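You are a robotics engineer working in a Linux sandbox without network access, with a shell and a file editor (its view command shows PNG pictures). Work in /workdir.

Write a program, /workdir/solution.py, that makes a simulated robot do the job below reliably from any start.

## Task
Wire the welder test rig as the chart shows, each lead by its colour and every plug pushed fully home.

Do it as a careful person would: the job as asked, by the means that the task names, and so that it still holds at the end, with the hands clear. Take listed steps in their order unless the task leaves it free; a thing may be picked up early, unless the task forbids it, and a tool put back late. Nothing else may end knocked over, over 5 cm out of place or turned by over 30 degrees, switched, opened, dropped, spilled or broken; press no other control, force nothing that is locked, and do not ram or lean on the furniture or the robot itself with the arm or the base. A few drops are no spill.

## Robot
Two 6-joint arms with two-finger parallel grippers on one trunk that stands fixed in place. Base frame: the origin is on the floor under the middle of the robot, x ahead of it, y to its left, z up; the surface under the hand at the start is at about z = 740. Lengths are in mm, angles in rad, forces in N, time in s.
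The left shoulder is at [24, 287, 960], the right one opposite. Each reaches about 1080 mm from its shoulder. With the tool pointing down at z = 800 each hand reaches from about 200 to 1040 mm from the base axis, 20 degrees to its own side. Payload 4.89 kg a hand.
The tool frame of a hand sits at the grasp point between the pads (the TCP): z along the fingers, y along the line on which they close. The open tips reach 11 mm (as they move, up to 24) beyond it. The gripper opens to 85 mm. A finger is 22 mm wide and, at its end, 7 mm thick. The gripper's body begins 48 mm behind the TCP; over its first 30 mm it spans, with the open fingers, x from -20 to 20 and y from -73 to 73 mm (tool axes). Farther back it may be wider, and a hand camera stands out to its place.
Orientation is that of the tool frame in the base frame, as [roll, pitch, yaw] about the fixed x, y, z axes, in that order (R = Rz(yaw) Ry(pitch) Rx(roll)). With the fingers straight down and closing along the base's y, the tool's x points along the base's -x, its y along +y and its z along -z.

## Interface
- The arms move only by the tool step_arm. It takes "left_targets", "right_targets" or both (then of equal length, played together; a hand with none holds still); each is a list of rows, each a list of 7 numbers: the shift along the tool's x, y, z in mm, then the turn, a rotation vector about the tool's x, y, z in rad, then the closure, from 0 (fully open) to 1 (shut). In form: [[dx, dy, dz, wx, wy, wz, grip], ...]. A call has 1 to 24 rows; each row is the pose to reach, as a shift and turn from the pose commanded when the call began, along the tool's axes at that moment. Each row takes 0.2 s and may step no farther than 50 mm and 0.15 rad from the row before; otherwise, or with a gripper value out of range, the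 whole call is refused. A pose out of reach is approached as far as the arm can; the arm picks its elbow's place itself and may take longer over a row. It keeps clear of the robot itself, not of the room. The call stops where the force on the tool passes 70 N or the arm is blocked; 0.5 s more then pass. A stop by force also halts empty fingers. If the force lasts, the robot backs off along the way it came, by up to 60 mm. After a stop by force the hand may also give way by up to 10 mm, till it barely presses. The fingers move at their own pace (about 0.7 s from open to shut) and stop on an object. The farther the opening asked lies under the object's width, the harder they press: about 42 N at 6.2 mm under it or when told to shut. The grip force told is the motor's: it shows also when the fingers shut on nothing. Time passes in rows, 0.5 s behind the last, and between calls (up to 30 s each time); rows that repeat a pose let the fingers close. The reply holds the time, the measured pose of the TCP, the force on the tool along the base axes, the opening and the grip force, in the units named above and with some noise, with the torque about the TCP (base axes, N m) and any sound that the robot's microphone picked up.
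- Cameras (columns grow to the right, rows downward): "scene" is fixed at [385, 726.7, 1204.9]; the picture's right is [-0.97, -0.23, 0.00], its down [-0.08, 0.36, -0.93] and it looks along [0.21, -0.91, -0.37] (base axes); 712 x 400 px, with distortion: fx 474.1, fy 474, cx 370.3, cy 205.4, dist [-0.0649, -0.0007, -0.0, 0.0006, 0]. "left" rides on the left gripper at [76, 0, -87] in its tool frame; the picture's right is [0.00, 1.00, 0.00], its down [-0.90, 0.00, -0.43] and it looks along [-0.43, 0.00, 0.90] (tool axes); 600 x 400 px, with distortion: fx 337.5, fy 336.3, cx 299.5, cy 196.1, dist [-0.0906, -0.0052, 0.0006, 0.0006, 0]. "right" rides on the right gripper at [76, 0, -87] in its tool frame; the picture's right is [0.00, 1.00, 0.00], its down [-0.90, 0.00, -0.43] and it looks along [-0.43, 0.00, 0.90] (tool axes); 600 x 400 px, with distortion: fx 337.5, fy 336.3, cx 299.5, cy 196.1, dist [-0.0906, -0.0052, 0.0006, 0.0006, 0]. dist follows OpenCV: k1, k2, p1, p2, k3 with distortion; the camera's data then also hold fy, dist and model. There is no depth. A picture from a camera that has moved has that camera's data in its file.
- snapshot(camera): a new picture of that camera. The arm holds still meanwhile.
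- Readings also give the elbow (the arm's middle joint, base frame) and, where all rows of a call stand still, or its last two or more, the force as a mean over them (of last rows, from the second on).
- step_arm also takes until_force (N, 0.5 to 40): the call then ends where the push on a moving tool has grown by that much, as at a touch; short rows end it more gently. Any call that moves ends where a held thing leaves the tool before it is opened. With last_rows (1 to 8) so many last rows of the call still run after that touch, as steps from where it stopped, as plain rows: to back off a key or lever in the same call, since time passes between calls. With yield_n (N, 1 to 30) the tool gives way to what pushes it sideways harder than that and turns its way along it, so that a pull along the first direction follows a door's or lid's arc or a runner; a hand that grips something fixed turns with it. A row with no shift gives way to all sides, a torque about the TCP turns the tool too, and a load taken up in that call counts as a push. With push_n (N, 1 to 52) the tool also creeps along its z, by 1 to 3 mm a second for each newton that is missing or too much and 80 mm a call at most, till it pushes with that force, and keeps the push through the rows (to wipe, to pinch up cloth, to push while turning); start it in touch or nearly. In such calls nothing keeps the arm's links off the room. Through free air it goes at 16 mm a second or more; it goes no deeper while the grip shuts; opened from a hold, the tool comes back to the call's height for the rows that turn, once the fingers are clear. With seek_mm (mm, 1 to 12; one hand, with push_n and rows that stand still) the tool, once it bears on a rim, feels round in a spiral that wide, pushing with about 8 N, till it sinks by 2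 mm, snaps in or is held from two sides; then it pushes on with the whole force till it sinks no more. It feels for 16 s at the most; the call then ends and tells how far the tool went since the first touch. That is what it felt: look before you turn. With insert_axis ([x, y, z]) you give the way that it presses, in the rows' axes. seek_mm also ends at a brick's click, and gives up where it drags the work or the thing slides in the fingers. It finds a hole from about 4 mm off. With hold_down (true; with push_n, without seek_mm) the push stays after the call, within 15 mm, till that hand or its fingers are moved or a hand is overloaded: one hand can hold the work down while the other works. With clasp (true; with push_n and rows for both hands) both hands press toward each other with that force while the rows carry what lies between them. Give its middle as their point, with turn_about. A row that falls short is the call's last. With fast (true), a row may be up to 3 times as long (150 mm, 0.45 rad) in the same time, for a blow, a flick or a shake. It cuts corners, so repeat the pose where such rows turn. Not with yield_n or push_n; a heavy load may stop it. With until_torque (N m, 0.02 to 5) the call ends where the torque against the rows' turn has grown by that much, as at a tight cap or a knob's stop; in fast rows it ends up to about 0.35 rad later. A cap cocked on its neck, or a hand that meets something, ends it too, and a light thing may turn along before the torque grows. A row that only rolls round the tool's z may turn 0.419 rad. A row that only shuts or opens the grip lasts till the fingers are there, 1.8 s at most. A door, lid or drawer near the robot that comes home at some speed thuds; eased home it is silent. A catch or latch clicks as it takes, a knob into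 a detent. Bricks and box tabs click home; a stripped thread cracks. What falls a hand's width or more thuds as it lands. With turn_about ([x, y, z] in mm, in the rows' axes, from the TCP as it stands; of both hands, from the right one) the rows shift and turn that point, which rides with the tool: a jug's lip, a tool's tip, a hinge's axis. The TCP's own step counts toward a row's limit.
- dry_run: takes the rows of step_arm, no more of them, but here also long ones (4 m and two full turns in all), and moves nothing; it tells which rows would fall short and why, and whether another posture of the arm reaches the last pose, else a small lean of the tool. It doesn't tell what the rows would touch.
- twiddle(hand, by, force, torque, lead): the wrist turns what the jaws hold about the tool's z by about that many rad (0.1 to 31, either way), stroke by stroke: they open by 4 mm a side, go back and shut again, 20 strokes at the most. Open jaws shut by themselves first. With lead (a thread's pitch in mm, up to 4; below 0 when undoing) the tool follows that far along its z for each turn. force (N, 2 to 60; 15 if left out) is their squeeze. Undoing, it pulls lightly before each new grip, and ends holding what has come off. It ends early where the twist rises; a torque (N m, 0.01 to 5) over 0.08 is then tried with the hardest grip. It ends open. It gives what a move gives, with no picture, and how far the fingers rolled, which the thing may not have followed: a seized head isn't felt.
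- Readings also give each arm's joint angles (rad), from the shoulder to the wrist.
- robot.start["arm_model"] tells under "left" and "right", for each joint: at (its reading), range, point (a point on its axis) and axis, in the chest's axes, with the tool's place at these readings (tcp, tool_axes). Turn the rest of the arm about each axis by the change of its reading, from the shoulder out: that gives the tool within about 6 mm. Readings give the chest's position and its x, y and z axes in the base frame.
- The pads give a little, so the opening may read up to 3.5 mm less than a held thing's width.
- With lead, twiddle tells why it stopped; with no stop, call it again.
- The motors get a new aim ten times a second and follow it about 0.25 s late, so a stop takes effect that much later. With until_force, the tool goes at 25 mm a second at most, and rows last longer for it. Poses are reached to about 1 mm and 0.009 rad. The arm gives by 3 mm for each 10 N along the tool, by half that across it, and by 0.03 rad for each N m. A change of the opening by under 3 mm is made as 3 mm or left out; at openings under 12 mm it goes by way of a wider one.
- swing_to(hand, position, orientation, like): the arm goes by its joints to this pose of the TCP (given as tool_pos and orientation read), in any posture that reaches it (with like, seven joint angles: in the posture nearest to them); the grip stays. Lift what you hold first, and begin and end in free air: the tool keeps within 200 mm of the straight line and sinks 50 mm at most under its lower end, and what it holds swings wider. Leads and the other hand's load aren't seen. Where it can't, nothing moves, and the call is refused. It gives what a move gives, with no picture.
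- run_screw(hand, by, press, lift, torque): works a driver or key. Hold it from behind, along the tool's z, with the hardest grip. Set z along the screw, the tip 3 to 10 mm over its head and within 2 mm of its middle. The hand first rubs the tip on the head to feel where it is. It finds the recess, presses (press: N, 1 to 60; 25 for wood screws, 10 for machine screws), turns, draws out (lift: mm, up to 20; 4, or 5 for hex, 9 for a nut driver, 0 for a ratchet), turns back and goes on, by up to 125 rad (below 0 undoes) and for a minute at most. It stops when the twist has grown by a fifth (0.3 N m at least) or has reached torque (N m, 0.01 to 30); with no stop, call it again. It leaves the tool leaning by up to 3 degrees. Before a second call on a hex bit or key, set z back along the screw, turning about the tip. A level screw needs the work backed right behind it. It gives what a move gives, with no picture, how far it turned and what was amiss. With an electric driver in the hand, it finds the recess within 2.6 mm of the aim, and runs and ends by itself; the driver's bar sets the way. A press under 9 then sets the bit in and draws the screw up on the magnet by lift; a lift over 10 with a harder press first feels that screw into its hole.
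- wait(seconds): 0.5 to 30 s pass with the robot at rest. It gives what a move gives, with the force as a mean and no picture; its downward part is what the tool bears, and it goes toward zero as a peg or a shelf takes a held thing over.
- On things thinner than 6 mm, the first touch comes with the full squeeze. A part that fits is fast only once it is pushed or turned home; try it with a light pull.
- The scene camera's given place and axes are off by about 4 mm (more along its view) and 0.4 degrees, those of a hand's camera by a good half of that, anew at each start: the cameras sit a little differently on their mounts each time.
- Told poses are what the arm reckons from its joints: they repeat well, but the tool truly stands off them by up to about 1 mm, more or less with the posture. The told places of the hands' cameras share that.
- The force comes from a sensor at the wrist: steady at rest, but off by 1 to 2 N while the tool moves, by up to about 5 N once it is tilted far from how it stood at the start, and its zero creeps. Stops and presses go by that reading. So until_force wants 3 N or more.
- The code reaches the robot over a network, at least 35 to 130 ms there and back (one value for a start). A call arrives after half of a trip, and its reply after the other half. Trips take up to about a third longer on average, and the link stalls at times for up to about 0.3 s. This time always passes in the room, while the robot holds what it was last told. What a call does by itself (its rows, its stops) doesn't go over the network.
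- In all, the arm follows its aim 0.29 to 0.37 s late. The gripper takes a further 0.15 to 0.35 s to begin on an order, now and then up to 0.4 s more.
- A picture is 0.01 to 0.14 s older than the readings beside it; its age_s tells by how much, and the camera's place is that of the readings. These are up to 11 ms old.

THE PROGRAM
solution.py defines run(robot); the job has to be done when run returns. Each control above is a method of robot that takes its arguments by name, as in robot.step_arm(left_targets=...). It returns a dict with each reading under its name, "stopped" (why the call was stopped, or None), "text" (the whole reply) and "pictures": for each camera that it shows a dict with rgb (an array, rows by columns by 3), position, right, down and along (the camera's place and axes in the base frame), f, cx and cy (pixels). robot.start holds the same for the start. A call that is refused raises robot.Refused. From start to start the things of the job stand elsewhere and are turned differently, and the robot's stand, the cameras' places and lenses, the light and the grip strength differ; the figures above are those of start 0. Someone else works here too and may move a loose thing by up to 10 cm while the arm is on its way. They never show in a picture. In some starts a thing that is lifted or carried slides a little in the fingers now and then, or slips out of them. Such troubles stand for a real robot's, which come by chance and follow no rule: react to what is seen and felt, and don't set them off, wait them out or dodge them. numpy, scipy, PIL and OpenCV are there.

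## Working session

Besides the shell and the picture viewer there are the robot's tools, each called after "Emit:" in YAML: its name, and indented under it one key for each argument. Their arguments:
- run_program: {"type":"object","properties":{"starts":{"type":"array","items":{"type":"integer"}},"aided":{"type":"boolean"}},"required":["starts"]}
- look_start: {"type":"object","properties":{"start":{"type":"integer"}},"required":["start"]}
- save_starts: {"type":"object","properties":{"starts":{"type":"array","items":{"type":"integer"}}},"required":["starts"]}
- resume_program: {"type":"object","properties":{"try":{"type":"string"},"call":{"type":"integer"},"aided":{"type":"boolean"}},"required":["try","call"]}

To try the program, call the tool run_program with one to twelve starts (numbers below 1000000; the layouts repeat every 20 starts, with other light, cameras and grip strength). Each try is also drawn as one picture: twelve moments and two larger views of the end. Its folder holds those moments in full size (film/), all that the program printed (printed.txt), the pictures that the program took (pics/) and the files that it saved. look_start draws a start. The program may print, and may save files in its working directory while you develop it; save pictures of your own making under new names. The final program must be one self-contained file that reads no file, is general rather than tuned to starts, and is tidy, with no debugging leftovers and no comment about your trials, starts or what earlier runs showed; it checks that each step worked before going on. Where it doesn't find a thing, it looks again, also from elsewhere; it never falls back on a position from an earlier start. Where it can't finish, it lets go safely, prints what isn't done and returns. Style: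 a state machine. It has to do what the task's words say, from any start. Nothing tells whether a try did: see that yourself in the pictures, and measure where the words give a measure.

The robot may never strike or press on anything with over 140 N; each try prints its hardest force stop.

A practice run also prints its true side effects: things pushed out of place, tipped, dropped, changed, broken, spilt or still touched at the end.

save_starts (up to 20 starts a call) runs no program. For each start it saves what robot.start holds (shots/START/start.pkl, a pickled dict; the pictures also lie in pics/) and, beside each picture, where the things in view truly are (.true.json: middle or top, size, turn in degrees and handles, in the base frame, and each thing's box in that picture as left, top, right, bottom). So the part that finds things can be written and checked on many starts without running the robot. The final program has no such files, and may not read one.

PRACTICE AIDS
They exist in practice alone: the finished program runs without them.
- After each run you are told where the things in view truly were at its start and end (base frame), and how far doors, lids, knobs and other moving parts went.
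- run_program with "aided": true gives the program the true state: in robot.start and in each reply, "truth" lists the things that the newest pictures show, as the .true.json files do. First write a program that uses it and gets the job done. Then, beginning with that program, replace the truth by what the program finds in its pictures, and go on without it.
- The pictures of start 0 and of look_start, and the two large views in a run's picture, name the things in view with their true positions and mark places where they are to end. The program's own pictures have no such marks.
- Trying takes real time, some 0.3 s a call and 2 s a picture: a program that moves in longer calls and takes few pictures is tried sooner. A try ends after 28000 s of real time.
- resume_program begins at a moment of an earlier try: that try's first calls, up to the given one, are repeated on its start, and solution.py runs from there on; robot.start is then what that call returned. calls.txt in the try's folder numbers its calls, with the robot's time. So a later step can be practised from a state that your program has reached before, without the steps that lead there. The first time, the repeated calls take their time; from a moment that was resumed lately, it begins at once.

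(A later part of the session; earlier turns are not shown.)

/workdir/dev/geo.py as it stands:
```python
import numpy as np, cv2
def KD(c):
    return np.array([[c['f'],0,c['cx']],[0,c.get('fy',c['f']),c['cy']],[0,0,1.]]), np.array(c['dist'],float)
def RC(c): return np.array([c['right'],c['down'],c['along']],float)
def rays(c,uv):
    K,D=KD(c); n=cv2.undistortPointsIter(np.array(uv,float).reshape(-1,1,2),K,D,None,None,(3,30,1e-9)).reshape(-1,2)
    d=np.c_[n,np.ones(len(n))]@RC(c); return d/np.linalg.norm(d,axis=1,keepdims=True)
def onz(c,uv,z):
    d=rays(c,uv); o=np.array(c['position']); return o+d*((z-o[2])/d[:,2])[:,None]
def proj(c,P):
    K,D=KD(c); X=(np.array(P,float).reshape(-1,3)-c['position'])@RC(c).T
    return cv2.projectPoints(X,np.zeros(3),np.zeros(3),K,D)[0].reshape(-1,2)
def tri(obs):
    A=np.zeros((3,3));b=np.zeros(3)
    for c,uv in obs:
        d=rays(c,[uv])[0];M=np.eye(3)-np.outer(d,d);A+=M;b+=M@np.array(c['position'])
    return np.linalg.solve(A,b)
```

Emit:
run_program:
  starts: [20,21,22,23,24,25,26,27,28,29]
  aided: true

```text
start 20: the program ran to its end; ended at 13 s after 12 calls; force stops 0; side effects: none; picture: runs/007_start20/film.png
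truly, at the start (base frame, mm): red test lead middle [516.0, 72.0, 743.0]; red test plug middle [626.0, 107.0, 747.0], turned -94.0 degrees; red test plug middle [621.0, 21.0, 747.0], turned -94.0 degrees; blue test lead middle [442.0, 167.0, 743.0]; blue test plug middle [556.0, 140.0, 747.0], turned -125.0 degrees; blue test plug middle [506.0, 70.0, 748.0], turned -125.0 degrees; green test lead middle [412.0, -265.0, 742.0]; green test plug middle [517.0, -216.0, 747.0], turned -87.0 degrees; green test plug middle [522.0, -301.0, 747.0], turned -87.0 degrees; white test lead middle [550.0, -34.0, 745.0]; white test plug middle [666.0, -21.0, 747.0], turned -109.0 degrees; white test plug middle [638.0, -103.0, 747.0], turned -109.0 degrees; yellow test lead middle [445.0, -115.0, 743.0]; yellow test plug middle [555.0, -77.0, 747.0], turned -93.0 degrees; yellow test plug middle [551.0, -163.0, 747.0], turned -93.0 degrees
truly, at the end (base frame, mm): red test lead middle [516.0, 72.0, 743.0]; red test plug middle [626.0, 107.0, 747.0], turned -94.0 degrees; red test plug middle [621.0, 21.0, 747.0], turned -94.0 degrees; blue test lead middle [442.0, 167.0, 743.0]; blue test plug middle [556.0, 140.0, 747.0], turned -125.0 degrees; blue test plug middle [506.0, 70.0, 748.0], turned -125.0 degrees; green test lead middle [412.0, -265.0, 742.0]; green test plug middle [517.0, -216.0, 747.0], turned -87.0 degrees; green test plug middle [522.0, -301.0, 747.0], turned -87.0 degrees; white test lead middle [550.0, -34.0, 745.0]; white test plug middle [666.0, -21.0, 747.0], turned -109.0 degrees; white test plug middle [638.0, -103.0, 747.0], turned -109.0 degrees; yellow test lead middle [445.0, -115.0, 743.0]; yellow test plug middle [555.0, -77.0, 747.0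], turned -93.0 degrees; yellow test plug middle [551.0, -163.0, 747.0], turned -93.0 degrees

start 21: the program ran to its end; ended at 13 s after 12 calls; force stops 0; side effects: none; picture: runs/007_start21/film.png
truly, at the start (base frame, mm): red test lead middle [510.0, 48.0, 743.0]; red test plug middle [613.0, 102.0, 747.0], turned -84.0 degrees; red test plug middle [622.0, 16.0, 747.0], turned -84.0 degrees; blue test lead middle [541.0, 214.0, 743.0]; blue test plug middle [638.0, 279.0, 747.0], turned -78.0 degrees; blue test plug middle [656.0, 195.0, 747.0], turned -78.0 degrees; green test lead middle [454.0, -290.0, 741.0]; green test plug middle [552.0, -227.0, 747.0], turned -79.0 degrees; green test plug middle [568.0, -310.0, 747.0], turned -79.0 degrees; white test lead middle [586.0, -92.0, 743.0]; white test plug middle [691.0, -42.0, 747.0], turned -87.0 degrees; white test plug middle [696.0, -128.0, 747.0], turned -87.0 degrees; yellow test lead middle [479.0, -118.0, 743.0]; yellow test plug middle [583.0, -66.0, 748.0], turned -86.0 degrees; yellow test plug middle [590.0, -152.0, 747.0], turned -85.0 degrees
truly, at the end (base frame, mm): red test lead middle [510.0, 48.0, 743.0]; red test plug middle [613.0, 102.0, 747.0], turned -84.0 degrees; red test plug middle [622.0, 16.0, 747.0], turned -84.0 degrees; blue test lead middle [541.0, 214.0, 743.0]; blue test plug middle [638.0, 279.0, 747.0], turned -78.0 degrees; blue test plug middle [656.0, 195.0, 747.0], turned -78.0 degrees; green test lead middle [454.0, -290.0, 741.0]; green test plug middle [552.0, -227.0, 747.0], turned -79.0 degrees; green test plug middle [568.0, -310.0, 747.0], turned -79.0 degrees; white test lead middle [586.0, -92.0, 743.0]; white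 test plug middle [691.0, -42.0, 747.0], turned -87.0 degrees; white test plug middle [696.0, -128.0, 747.0], turned -87.0 degrees; yellow test lead middle [479.0, -118.0, 743.0]; yellow test plug middle [583.0, -66.0, 748.0], turned -86.0 degrees; yellow test plug middle [590.0, -152.0, 747.0], turned -85.0 degrees

start 22: the program ran to its end; ended at 13 s after 12 calls; force stops 0; side effects: none; picture: runs/007_start22/film.png
truly, at the start (base frame, mm): red test lead middle [419.0, -78.0, 743.0]; red test plug middle [528.0, -41.0, 748.0], turned -94.0 degrees; red test plug middle [526.0, -127.0, 747.0], turned -94.0 degrees; blue test lead middle [515.0, 214.0, 743.0]; blue test plug middle [631.0, 204.0, 747.0], turned -117.0 degrees; blue test plug middle [592.0, 127.0, 747.0], turned -117.0 degrees; green test lead middle [525.0, -459.0, 743.0]; green test plug middle [619.0, -390.0, 747.0], turned -76.0 degrees; green test plug middle [640.0, -474.0, 747.0], turned -76.0 degrees; white test lead middle [517.0, -49.0, 743.0]; white test plug middle [629.0, -17.0, 747.0], turned -96.0 degrees; white test plug middle [620.0, -103.0, 747.0], turned -96.0 degrees; yellow test lead middle [501.0, -251.0, 743.0]; yellow test plug middle [606.0, -202.0, 747.0], turned -87.0 degrees; yellow test plug middle [612.0, -288.0, 747.0], turned -87.0 degrees; cotton wiping cloth middle [623.0, -723.0, 758.0], its own corners [[577.0, -719.0, 741.0], [630.0, -833.0, 756.0], [565.0, -762.0, 777.0], [698.0, -597.0, 743.0]], 22% lying open
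truly, at the end (base frame, mm): red test lead middle [419.0, -78.0, 743.0]; red test plug middle [528.0, -41.0, 748.0], turned -94.0 degrees; red test plug middle [526.0, -127.0, 747.0], turned -94.0 degrees; blue test lead middle [515.0, 214.0, 743.0]; blue test plug middle [631.0, 204.0, 747.0], turned -117.0 degrees; blue test plug middle [592.0, 127.0, 747.0], turned -117.0 degrees; green test lead middle [525.0, -459.0, 743.0]; green test plug middle [619.0, -390.0, 747.0], turned -76.0 degrees; green test plug middle [640.0, -474.0, 747.0], turned -76.0 degrees; white test lead middle [517.0, -49.0, 743.0]; white test plug middle [629.0, -17.0, 747.0], turned -96.0 degrees; white test plug middle [620.0, -103.0, 747.0], turned -96.0 degrees; yellow test lead middle [501.0, -251.0, 743.0]; yellow test plug middle [606.0, -202.0, 747.0], turned -87.0 degrees; yellow test plug middle [612.0, -288.0, 747.0], turned -87.0 degrees; ribbed handle middle [740.0, 510.0, 786.0], turned -90.0 degrees

start 23: the program ran to its end; ended at 13 s after 12 calls; force stops 0; side effects: none; picture: runs/007_start23/film.png
truly, at the start (base frame, mm): red test lead middle [556.0, -15.0, 743.0]; red test plug middle [669.0, 12.0, 747.0], turned -98.0 degrees; red test plug middle [657.0, -72.0, 747.0], turned -98.0 degrees; blue test lead middle [611.0, 91.0, 743.0]; blue test plug middle [705.0, 159.0, 747.0], turned -76.0 degrees; blue test plug middle [726.0, 76.0, 747.0], turned -76.0 degrees; green test lead middle [547.0, -348.0, 743.0]; green test plug middle [637.0, -274.0, 747.0], turned -72.0 degrees; green test plug middle [663.0, -356.0, 747.0], turned -72.0 degrees; white test lead middle [639.0, -31.0, 746.0]; white test plug middle [743.0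, 16.0, 747.0], turned -89.0 degrees; white test plug middle [745.0, -70.0, 747.0], turned -89.0 degrees; yellow test lead middle [608.0, -176.0, 743.0]; yellow test plug middle [720.0, -143.0, 747.0], turned -95.0 degrees; yellow test plug middle [712.0, -229.0, 747.0], turned -95.0 degrees
truly, at the end (base frame, mm): red test lead middle [556.0, -15.0, 743.0]; red test plug middle [669.0, 12.0, 747.0], turned -98.0 degrees; red test plug middle [657.0, -72.0, 747.0], turned -98.0 degrees; blue test lead middle [611.0, 91.0, 743.0]; blue test plug middle [705.0, 159.0, 747.0], turned -76.0 degrees; blue test plug middle [726.0, 76.0, 747.0], turned -76.0 degrees; green test lead middle [547.0, -348.0, 743.0]; green test plug middle [637.0, -274.0, 747.0], turned -72.0 degrees; green test plug middle [663.0, -356.0, 747.0], turned -72.0 degrees; white test lead middle [639.0, -31.0, 746.0]; white test plug middle [743.0, 16.0, 747.0], turned -89.0 degrees; white test plug middle [745.0, -70.0, 747.0], turned -89.0 degrees; yellow test lead middle [608.0, -176.0, 743.0]; yellow test plug middle [720.0, -143.0, 747.0], turned -95.0 degrees; yellow test plug middle [712.0, -229.0, 747.0], turned -95.0 degrees

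start 24: the program ran to its end; ended at 13 s after 12 calls; force stops 0; side effects: none; picture: runs/007_start24/film.png
truly, at the start (base frame, mm): red test lead middle [579.0, 71.0, 743.0]; red test plug middle [701.0, 86.0, 747.0], turned -100.0 degrees; red test plug middle [666.0, 0.0, 748.0], turned -104.0 degrees; blue test lead middle [662.0, 298.0, 743.0]; blue test plug middle [777.0, 282.0, 747.0], turned -120.0 degrees; blue test plug middle [734.0, 207.0, 747.0], turned -120.0 degrees; green test lead middle [588.0, -233.0, 743.0]; green test plug middle [693.0, -182.0, 747.0], turned -86.0 degrees; green test plug middle [699.0, -268.0, 747.0], turned -86.0 degrees; white test lead middle [658.0, 19.0, 743.0]; white test plug middle [774.0, 26.0, 747.0], turned -109.0 degrees; white test plug middle [748.0, -56.0, 747.0], turned -107.0 degrees; yellow test lead middle [677.0, -146.0, 744.0]; yellow test plug middle [791.0, -106.0, 747.0], turned -98.0 degrees; yellow test plug middle [779.0, -191.0, 747.0], turned -98.0 degrees
truly, at the end (base frame, mm): red test lead middle [579.0, 71.0, 743.0]; red test plug middle [701.0, 86.0, 747.0], turned -100.0 degrees; red test plug middle [666.0, 0.0, 748.0], turned -104.0 degrees; blue test lead middle [662.0, 298.0, 743.0]; blue test plug middle [777.0, 282.0, 747.0], turned -120.0 degrees; blue test plug middle [734.0, 207.0, 747.0], turned -120.0 degrees; green test lead middle [588.0, -233.0, 743.0]; green test plug middle [693.0, -182.0, 747.0], turned -86.0 degrees; green test plug middle [699.0, -268.0, 747.0], turned -86.0 degrees; white test lead middle [658.0, 19.0, 743.0]; white test plug middle [774.0, 26.0, 747.0], turned -109.0 degrees; white test plug middle [748.0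, -56.0, 747.0], turned -107.0 degrees; yellow test lead middle [677.0, -146.0, 744.0]; yellow test plug middle [791.0, -106.0, 747.0], turned -98.0 degrees; yellow test plug middle [779.0, -191.0, 747.0], turned -98.0 degrees

start 25: the program ran to its end; ended at 17 s after 12 calls; force stops 0; side effects: none; picture: runs/007_start25/film.png
truly, at the start (base frame, mm): red test lead middle [656.0, 26.0, 743.0]; red test plug middle [766.0, 65.0, 747.0], turned -92.0 degrees; red test plug middle [763.0, -21.0, 747.0], turned -92.0 degrees; blue test lead middle [637.0, 298.0, 743.0]; blue test plug middle [753.0, 305.0, 747.0], turned -108.0 degrees; blue test plug middle [727.0, 223.0, 747.0], turned -108.0 degrees; green test lead middle [576.0, -305.0, 743.0]; green test plug middle [685.0, -300.0, 747.0], turned -107.0 degrees; green test plug middle [675.0, -369.0, 747.0], turned -108.0 degrees; white test lead middle [586.0, -66.0, 744.0]; white test plug middle [676.0, 8.0, 748.0], turned -72.0 degrees; white test plug middle [702.0, -74.0, 747.0], turned -73.0 degrees; yellow test lead middle [622.0, -178.0, 743.0]; yellow test plug middle [726.0, -151.0, 747.0], turned -99.0 degrees; yellow test plug middle [732.0, -232.0, 747.0], turned -100.0 degrees; cotton wiping cloth middle [723.0, -623.0, 758.0], its own corners [[677.0, -619.0, 741.0], [730.0, -733.0, 756.0], [665.0, -662.0, 777.0], [798.0, -497.0, 743.0]], 22% lying open
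truly, at the end (base frame, mm): red test lead middle [656.0, 26.0, 743.0]; red test plug middle [766.0, 65.0, 747.0], turned -92.0 degrees; red test plug middle [763.0, -21.0, 747.0], turned -92.0 degrees; blue test lead middle [637.0, 298.0, 743.0]; blue test plug middle [753.0, 305.0, 747.0], turned -108.0 degrees; blue test plug middle [727.0, 223.0, 747.0], turned -108.0 degrees; green test lead middle [576.0, -305.0, 743.0]; green test plug middle [685.0, -300.0, 747.0], turned -107.0 degrees; green test plug middle [675.0, -369.0, 747.0], turned -108.0 degrees; white test lead middle [586.0, -66.0, 744.0]; white test plug middle [676.0, 8.0, 748.0], turned -72.0 degrees; white test plug middle [702.0, -74.0, 747.0], turned -73.0 degrees; yellow test lead middle [622.0, -178.0, 743.0]; yellow test plug middle [726.0, -151.0, 747.0], turned -99.0 degrees; yellow test plug middle [732.0, -232.0, 747.0], turned -100.0 degrees

start 26: the program ran to its end; ended at 13 s after 12 calls; force stops 0; side effects: none; picture: runs/007_start26/film.png
truly, at the start (base frame, mm): red test lead middle [566.0, 133.0, 743.0]; red test plug middle [654.0, 209.0, 747.0], turned -71.0 degrees; red test plug middle [682.0, 127.0, 747.0], turned -71.0 degrees; blue test lead middle [519.0, 304.0, 743.0]; blue test plug middle [630.0, 339.0, 747.0], turned -94.0 degrees; blue test plug middle [624.0, 253.0, 747.0], turned -94.0 degrees; green test lead middle [541.0, -301.0, 743.0]; green test plug middle [636.0, -233.0, 747.0], turned -76.0 degrees; green test plug middle [656.0, -316.0, 747.0], turned -76.0 degrees; white test lead middle [514.0, 31.0, 744.0]; white test plug middle [620.0, 79.0, 747.0], turned -87.0 degrees; white test plug middle [624.0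, -7.0, 747.0], turned -88.0 degrees; yellow test lead middle [510.0, -10.0, 743.0]; yellow test plug middle [620.0, 28.0, 747.0], turned -93.0 degrees; yellow test plug middle [615.0, -58.0, 747.0], turned -93.0 degrees; knurled nut middle [650.0, 665.0, 746.0], turned -90.0 degrees
truly, at the end (base frame, mm): red test lead middle [566.0, 133.0, 743.0]; red test plug middle [654.0, 209.0, 747.0], turned -71.0 degrees; red test plug middle [682.0, 127.0, 747.0], turned -71.0 degrees; blue test lead middle [519.0, 304.0, 743.0]; blue test plug middle [630.0, 339.0, 747.0], turned -94.0 degrees; blue test plug middle [624.0, 253.0, 747.0], turned -94.0 degrees; green test lead middle [541.0, -301.0, 743.0]; green test plug middle [636.0, -233.0, 747.0], turned -76.0 degrees; green test plug middle [656.0, -316.0, 747.0], turned -76.0 degrees; white test lead middle [514.0, 31.0, 744.0]; white test plug middle [620.0, 79.0, 747.0], turned -87.0 degrees; white test plug middle [624.0, -7.0, 747.0], turned -88.0 degrees; yellow test lead middle [510.0, -10.0, 743.0]; yellow test plug middle [620.0, 28.0, 747.0], turned -93.0 degrees; yellow test plug middle [615.0, -58.0, 747.0], turned -93.0 degrees; cotton wiping cloth middle [673.0, -573.0, 758.0], its own corners [[627.0, -569.0, 741.0], [680.0, -683.0, 756.0], [615.0, -612.0, 777.0], [748.0, -447.0, 743.0]], 22% lying open

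start 27: the program ran to its end; ended at 12 s after 12 calls; force stops 0; side effects: none; picture: runs/007_start27/film.png
truly, at the start (base frame, mm): red test lead middle [673.0, 98.0, 743.0]; red test plug middle [774.0, 157.0, 747.0], turned -81.0 degrees; red test plug middle [786.0, 72.0, 747.0], turned -81.0 degrees; blue test lead middle [556.0, 126.0, 741.0]; blue test plug middle [654.0, 188.0, 747.0], turned -79.0 degrees; blue test plug middle [670.0, 104.0, 748.0], turned -79.0 degrees; green test lead middle [597.0, -154.0, 744.0]; green test plug middle [710.0, -157.0, 747.0], turned -113.0 degrees; green test plug middle [684.0, -234.0, 747.0], turned -113.0 degrees; white test lead middle [696.0, -2.0, 743.0]; white test plug middle [807.0, 34.0, 747.0], turned -94.0 degrees; white test plug middle [800.0, -52.0, 747.0], turned -94.0 degrees; yellow test lead middle [660.0, -155.0, 743.0]; yellow test plug middle [768.0, -112.0, 747.0], turned -90.0 degrees; yellow test plug middle [768.0, -198.0, 747.0], turned -90.0 degrees
truly, at the end (base frame, mm): red test lead middle [673.0, 98.0, 743.0]; red test plug middle [774.0, 157.0, 747.0], turned -81.0 degrees; red test plug middle [786.0, 72.0, 747.0], turned -81.0 degrees; blue test lead middle [556.0, 126.0, 741.0]; blue test plug middle [654.0, 188.0, 747.0], turned -79.0 degrees; blue test plug middle [670.0, 104.0, 748.0], turned -79.0 degrees; green test lead middle [597.0, -154.0, 744.0]; green test plug middle [710.0, -157.0, 747.0], turned -113.0 degrees; green test plug middle [684.0, -234.0, 747.0], turned -113.0 degrees; white test lead middle [696.0, -2.0, 743.0]; white test plug middle [807.0, 34.0, 747.0], turned -94.0 degrees; white test plug middle [800.0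, -52.0, 747.0], turned -94.0 degrees; yellow test lead middle [660.0, -155.0, 743.0]; yellow test plug middle [768.0, -112.0, 747.0], turned -90.0 degrees; yellow test plug middle [768.0, -198.0, 747.0], turned -90.0 degrees

start 28: the program ran to its end; ended at 15 s after 12 calls; force stops 0; side effects: none; picture: runs/007_start28/film.png
truly, at the start (base frame, mm): red test lead middle [700.0, -67.0, 743.0]; red test plug middle [781.0, 14.0, 747.0], turned -66.0 degrees; red test plug middle [817.0, -63.0, 747.0], turned -67.0 degrees; blue test lead middle [664.0, 254.0, 743.0]; blue test plug middle [775.0, 221.0, 747.0], turned -129.0 degrees; blue test plug middle [721.0, 153.0, 747.0], turned -129.0 degrees; green test lead middle [722.0, -369.0, 743.0]; green test plug middle [823.0, -310.0, 747.0], turned -81.0 degrees; green test plug middle [835.0, -395.0, 747.0], turned -81.0 degrees; white test lead middle [705.0, -74.0, 744.0]; white test plug middle [818.0, -25.0, 747.0], turned -85.0 degrees; white test plug middle [807.0, -113.0, 747.0], turned -87.0 degrees; yellow test lead middle [674.0, -253.0, 743.0]; yellow test plug middle [744.0, -160.0, 747.0], turned -58.0 degrees; yellow test plug middle [789.0, -234.0, 747.0], turned -58.0 degrees
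truly, at the end (base frame, mm): red test lead middle [700.0, -67.0, 743.0]; red test plug middle [781.0, 14.0, 747.0], turned -66.0 degrees; red test plug middle [817.0, -63.0, 747.0], turned -67.0 degrees; blue test lead middle [664.0, 254.0, 743.0]; blue test plug middle [775.0, 221.0, 747.0], turned -129.0 degrees; blue test plug middle [721.0, 153.0, 747.0], turned -129.0 degrees; green test lead middle [722.0, -369.0, 743.0]; green test plug middle [823.0, -310.0, 747.0], turned -81.0 degrees; green test plug middle [835.0, -395.0, 747.0], turned -81.0 degrees; white test lead middle [705.0, -74.0, 744.0]; white test plug middle [818.0, -25.0, 747.0], turned -85.0 degrees; white test plug middle [807.0, -113.0, 747.0], turned -87.0 degrees; yellow test lead middle [674.0, -253.0, 743.0]; yellow test plug middle [744.0, -160.0, 747.0], turned -58.0 degrees; yellow test plug middle [789.0, -234.0, 747.0], turned -58.0 degrees

start 29: the program ran to its end; ended at 14 s after 12 calls; force stops 0; side effects: none; picture: runs/007_start29/film.png
truly, at the start (base frame, mm): red test lead middle [553.0, 195.0, 743.0]; red test plug middle [668.0, 212.0, 747.0], turned -103.0 degrees; red test plug middle [649.0, 128.0, 747.0], turned -103.0 degrees; blue test lead middle [500.0, 308.0, 743.0]; blue test plug middle [610.0, 343.0, 747.0], turned -94.0 degrees; blue test plug middle [604.0, 258.0, 747.0], turned -94.0 degrees; green test lead middle [577.0, -254.0, 743.0]; green test plug middle [691.0, -233.0, 747.0], turned -101.0 degrees; green test plug middle [674.0, -317.0, 747.0], turned -101.0 degrees; white test lead middle [558.0, 49.0, 743.0]; white test plug middle [669.0, 85.0, 747.0], turned -94.0 degrees; white test plug middle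 [663.0, -1.0, 747.0], turned -94.0 degrees; yellow test lead middle [572.0, -74.0, 743.0]; yellow test plug middle [688.0, -90.0, 747.0], turned -119.0 degrees; yellow test plug middle [645.0, -165.0, 747.0], turned -119.0 degrees; cotton wiping cloth middle [673.0, -573.0, 758.0], its own corners [[627.0, -569.0, 741.0], [680.0, -683.0, 756.0], [615.0, -612.0, 777.0], [748.0, -447.0, 743.0]], 22% lying open
truly, at the end (base frame, mm): red test lead middle [553.0, 195.0, 743.0]; red test plug middle [668.0, 212.0, 747.0], turned -103.0 degrees; red test plug middle [649.0, 128.0, 747.0], turned -103.0 degrees; blue test lead middle [500.0, 308.0, 743.0]; blue test plug middle [610.0, 343.0, 747.0], turned -94.0 degrees; blue test plug middle [604.0, 258.0, 747.0], turned -94.0 degrees; green test lead middle [577.0, -254.0, 743.0]; green test plug middle [691.0, -233.0, 747.0], turned -101.0 degrees; green test plug middle [674.0, -317.0, 747.0], turned -101.0 degrees; white test lead middle [558.0, 49.0, 743.0]; white test plug middle [669.0, 85.0, 747.0], turned -94.0 degrees; white test plug middle [663.0, -1.0, 747.0], turned -94.0 degrees; yellow test lead middle [572.0, -74.0, 743.0]; yellow test plug middle [688.0, -90.0, 747.0], turned -119.0 degrees; yellow test plug middle [645.0, -165.0, 747.0], turned -119.0 degrees; cotton wiping cloth middle [673.0, -573.0, 758.0], its own corners [[627.0, -569.0, 741.0], [680.0, -683.0, 756.0], [615.0, -612.0, 777.0], [748.0, -447.0, 743.0]], 22% lying open
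```

```bash
cd /workdir; python3 -c "
import pickle,cv2,numpy as np
rows=[]
for s in (20,22,28,29):
    S=pickle.load(open(f'runs/007_start{s}/shots.pkl','rb'))
    rows.append(np.hstack([S[i][1]['rgb'][:,:,::-1] for i in ((0,2,4) if s in (20,28) else (1,3,5))]))
cv2.imwrite('tmp/a.png',np.vstack(rows))
"
```

```text
(no output)
```

View /workdir/tmp/a.png

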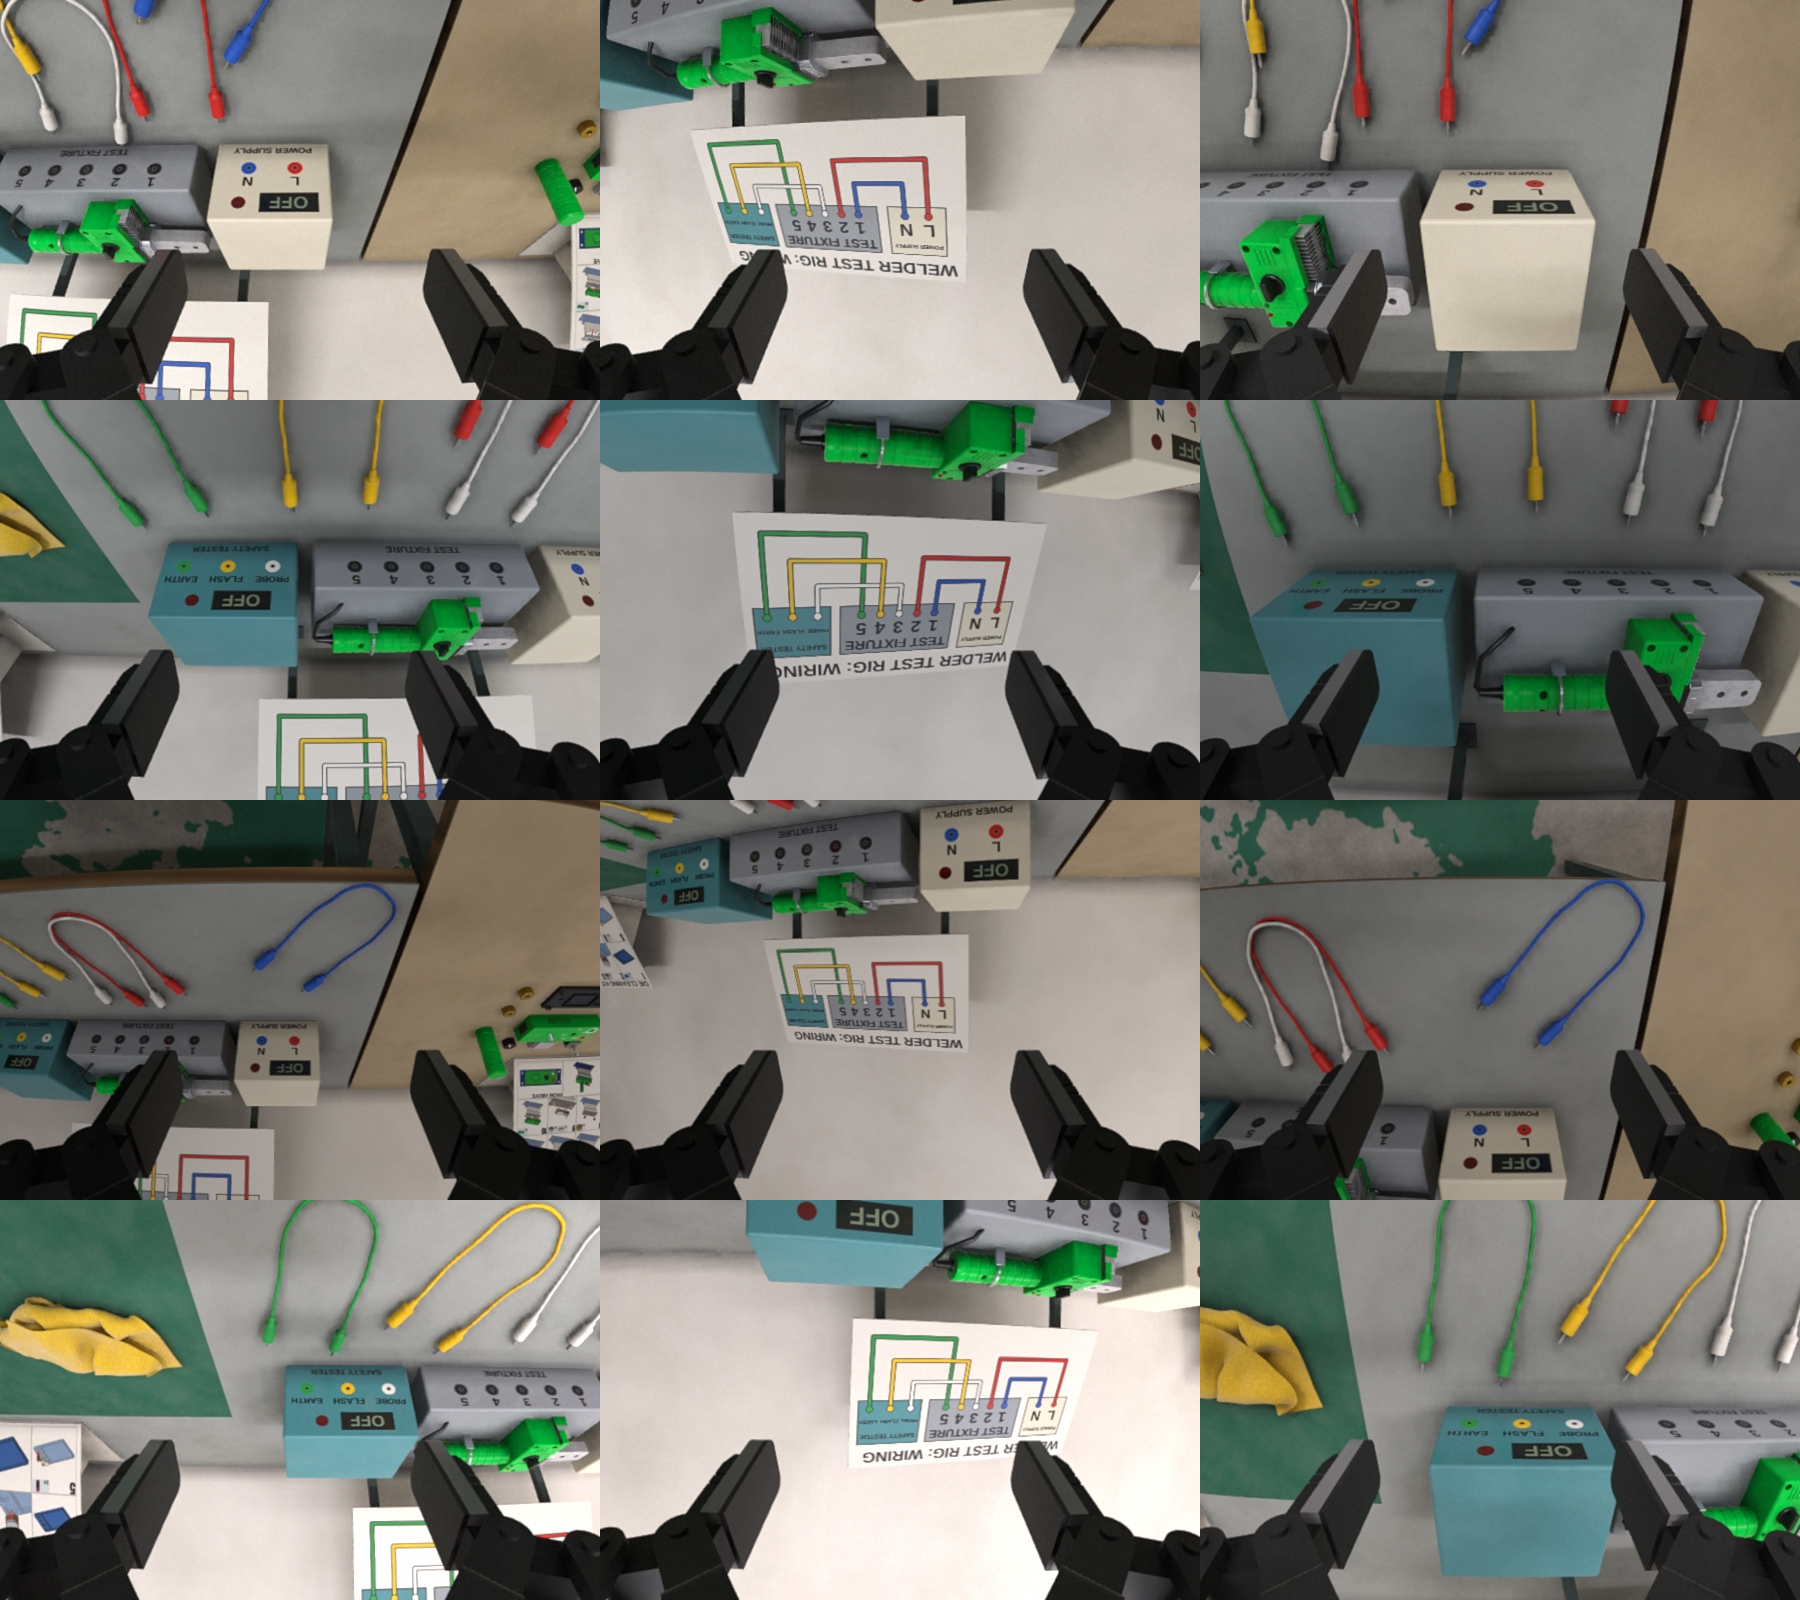

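```bash
cd /workdir; cat > dev/meas.py <<'EOF'
import sys;sys.path.insert(0,'dev')
from geo import *
import pickle
np.set_printoptions(precision=1,suppress=True)
S=pickle.load(open('runs/003_start0/shots.pkl','rb'));C=[s[1] for s in S]
def patch(c,o,a,b,ra,rb,s=8):
    A,B=np.meshgrid(np.arange(*ra,1/s),np.arange(*rb,1/s))
    P=o+A[...,None]*a+B[...,None]*b
    uv=proj(c,P.reshape(-1,3)).reshape(A.shape+(2,)).astype(np.float32)
    im=cv2.remap(c['rgb'][:,:,::-1],uv[...,0],uv[...,1],cv2.INTER_CUBIC)
    for k in range(int(ra[0]),int(ra[1])):
        if k%5==0: cv2.line(im,(int((k-ra[0])*s),0),(int((k-ra[0])*s),14 if k%10 else 26),(0,255,255),1); 
    for k in range(int(rb[0]),int(rb[1])):
        if k%5==0: cv2.line(im,(0,int((k-rb[0])*s)),(14 if k%10 else 26,int((k-rb[0])*s)),(0,255,255),1); 
    return im
y=np.radians(-35.3);a=np.array([np.cos(y),np.sin(y),0]);b=np.array([-a[1],a[0],0])
o=np.array([575.6,126.6,746.3])-27.5*a
v=C[9]['position']-o; n=np.cross(v,a); n/=np.linalg.norm(n); print(n,b,v)
o=onz(C[9],[(339,143)],746.3)[0]-27.5*a
p1=patch(C[9],o,a,n,(-40,40),(-15,15),10)
p2=patch(C[3],np.array([693.8,138.9,780.6]),np.array([0,-1.,0]),np.array([0,0,-1.]),(-20,20),(-15,15),10)
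p3=patch(C[5],np.array([693.6,-23.2,780.8]),np.array([0,-1.,0]),np.array([0,0,-1.]),(-20,20),(-15,15),10)
cv2.imwrite('tmp/b.png',np.vstack([p1,np.hstack([p2,p3])]))
S=pickle.load(open('runs/007_start20/shots.pkl','rb'));D=[s[1] for s in S]
print('chart corner', tri([(D[0],(268,302)),(D[2],(365,116)),(C[1],(379,186))]))
print('chart top', tri([(D[2],(365,281)),(C[1],(370,374))]))
print('L term', tri([(D[2],(329,217)),(C[1],(334,296))]), '3 term',tri([(D[2],(226,214)),(C[1],(207,296))]), 'E', tri([(D[2],(128,210)),(C[1],(74,292))]))
print('welder', tri([(C[4],(288,274)),(C[6],(413,272))]), 'knob', tri([(C[4],(230,376)),(C[6],(350,372))]),'front top',tri([(C[4],(190,310)),(C[6],(317,313))]))
print('ps corners', tri([(D[0],(331,218)),(D[4],(394,224)),(C[2],(421,323))]), tri([(D[0],(207,217)),(D[4],(221,224)),(C[2],(177,323))]))
print('tester', tri([(C[11],(139,323)),(D[1],(0,0))]) if 0 else '', proj(C[11],[[693,-240,850],[693,-240,860],[693,-390,850],[693,-400,850]]))
EOF
python3 dev/meas.py
```

```text
[0.6 0.8 0.3] [0.6 0.8 0. ] [-18.7 -33.  139.6]
chart corner [887.4 150.8 890.9]
chart top [ 975.1  149.2 1131.1]
L term [ 935.1   97.8 1024.8] 3 term [ 941.9  -68.5 1026.4] E [ 926.4 -246.5 1024.6]
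welder [713.3  -4.4 814.6] knob [757.9 -43.5 868.2] front top [722.7 -66.1 836.4]
ps corners [702.4 236.  849.2] [704.7  96.2 847.6]
tester  [[411.9 319.9]
 [415.2 339. ]
 [134.  318.6]
 [116.8 317.9]]
```

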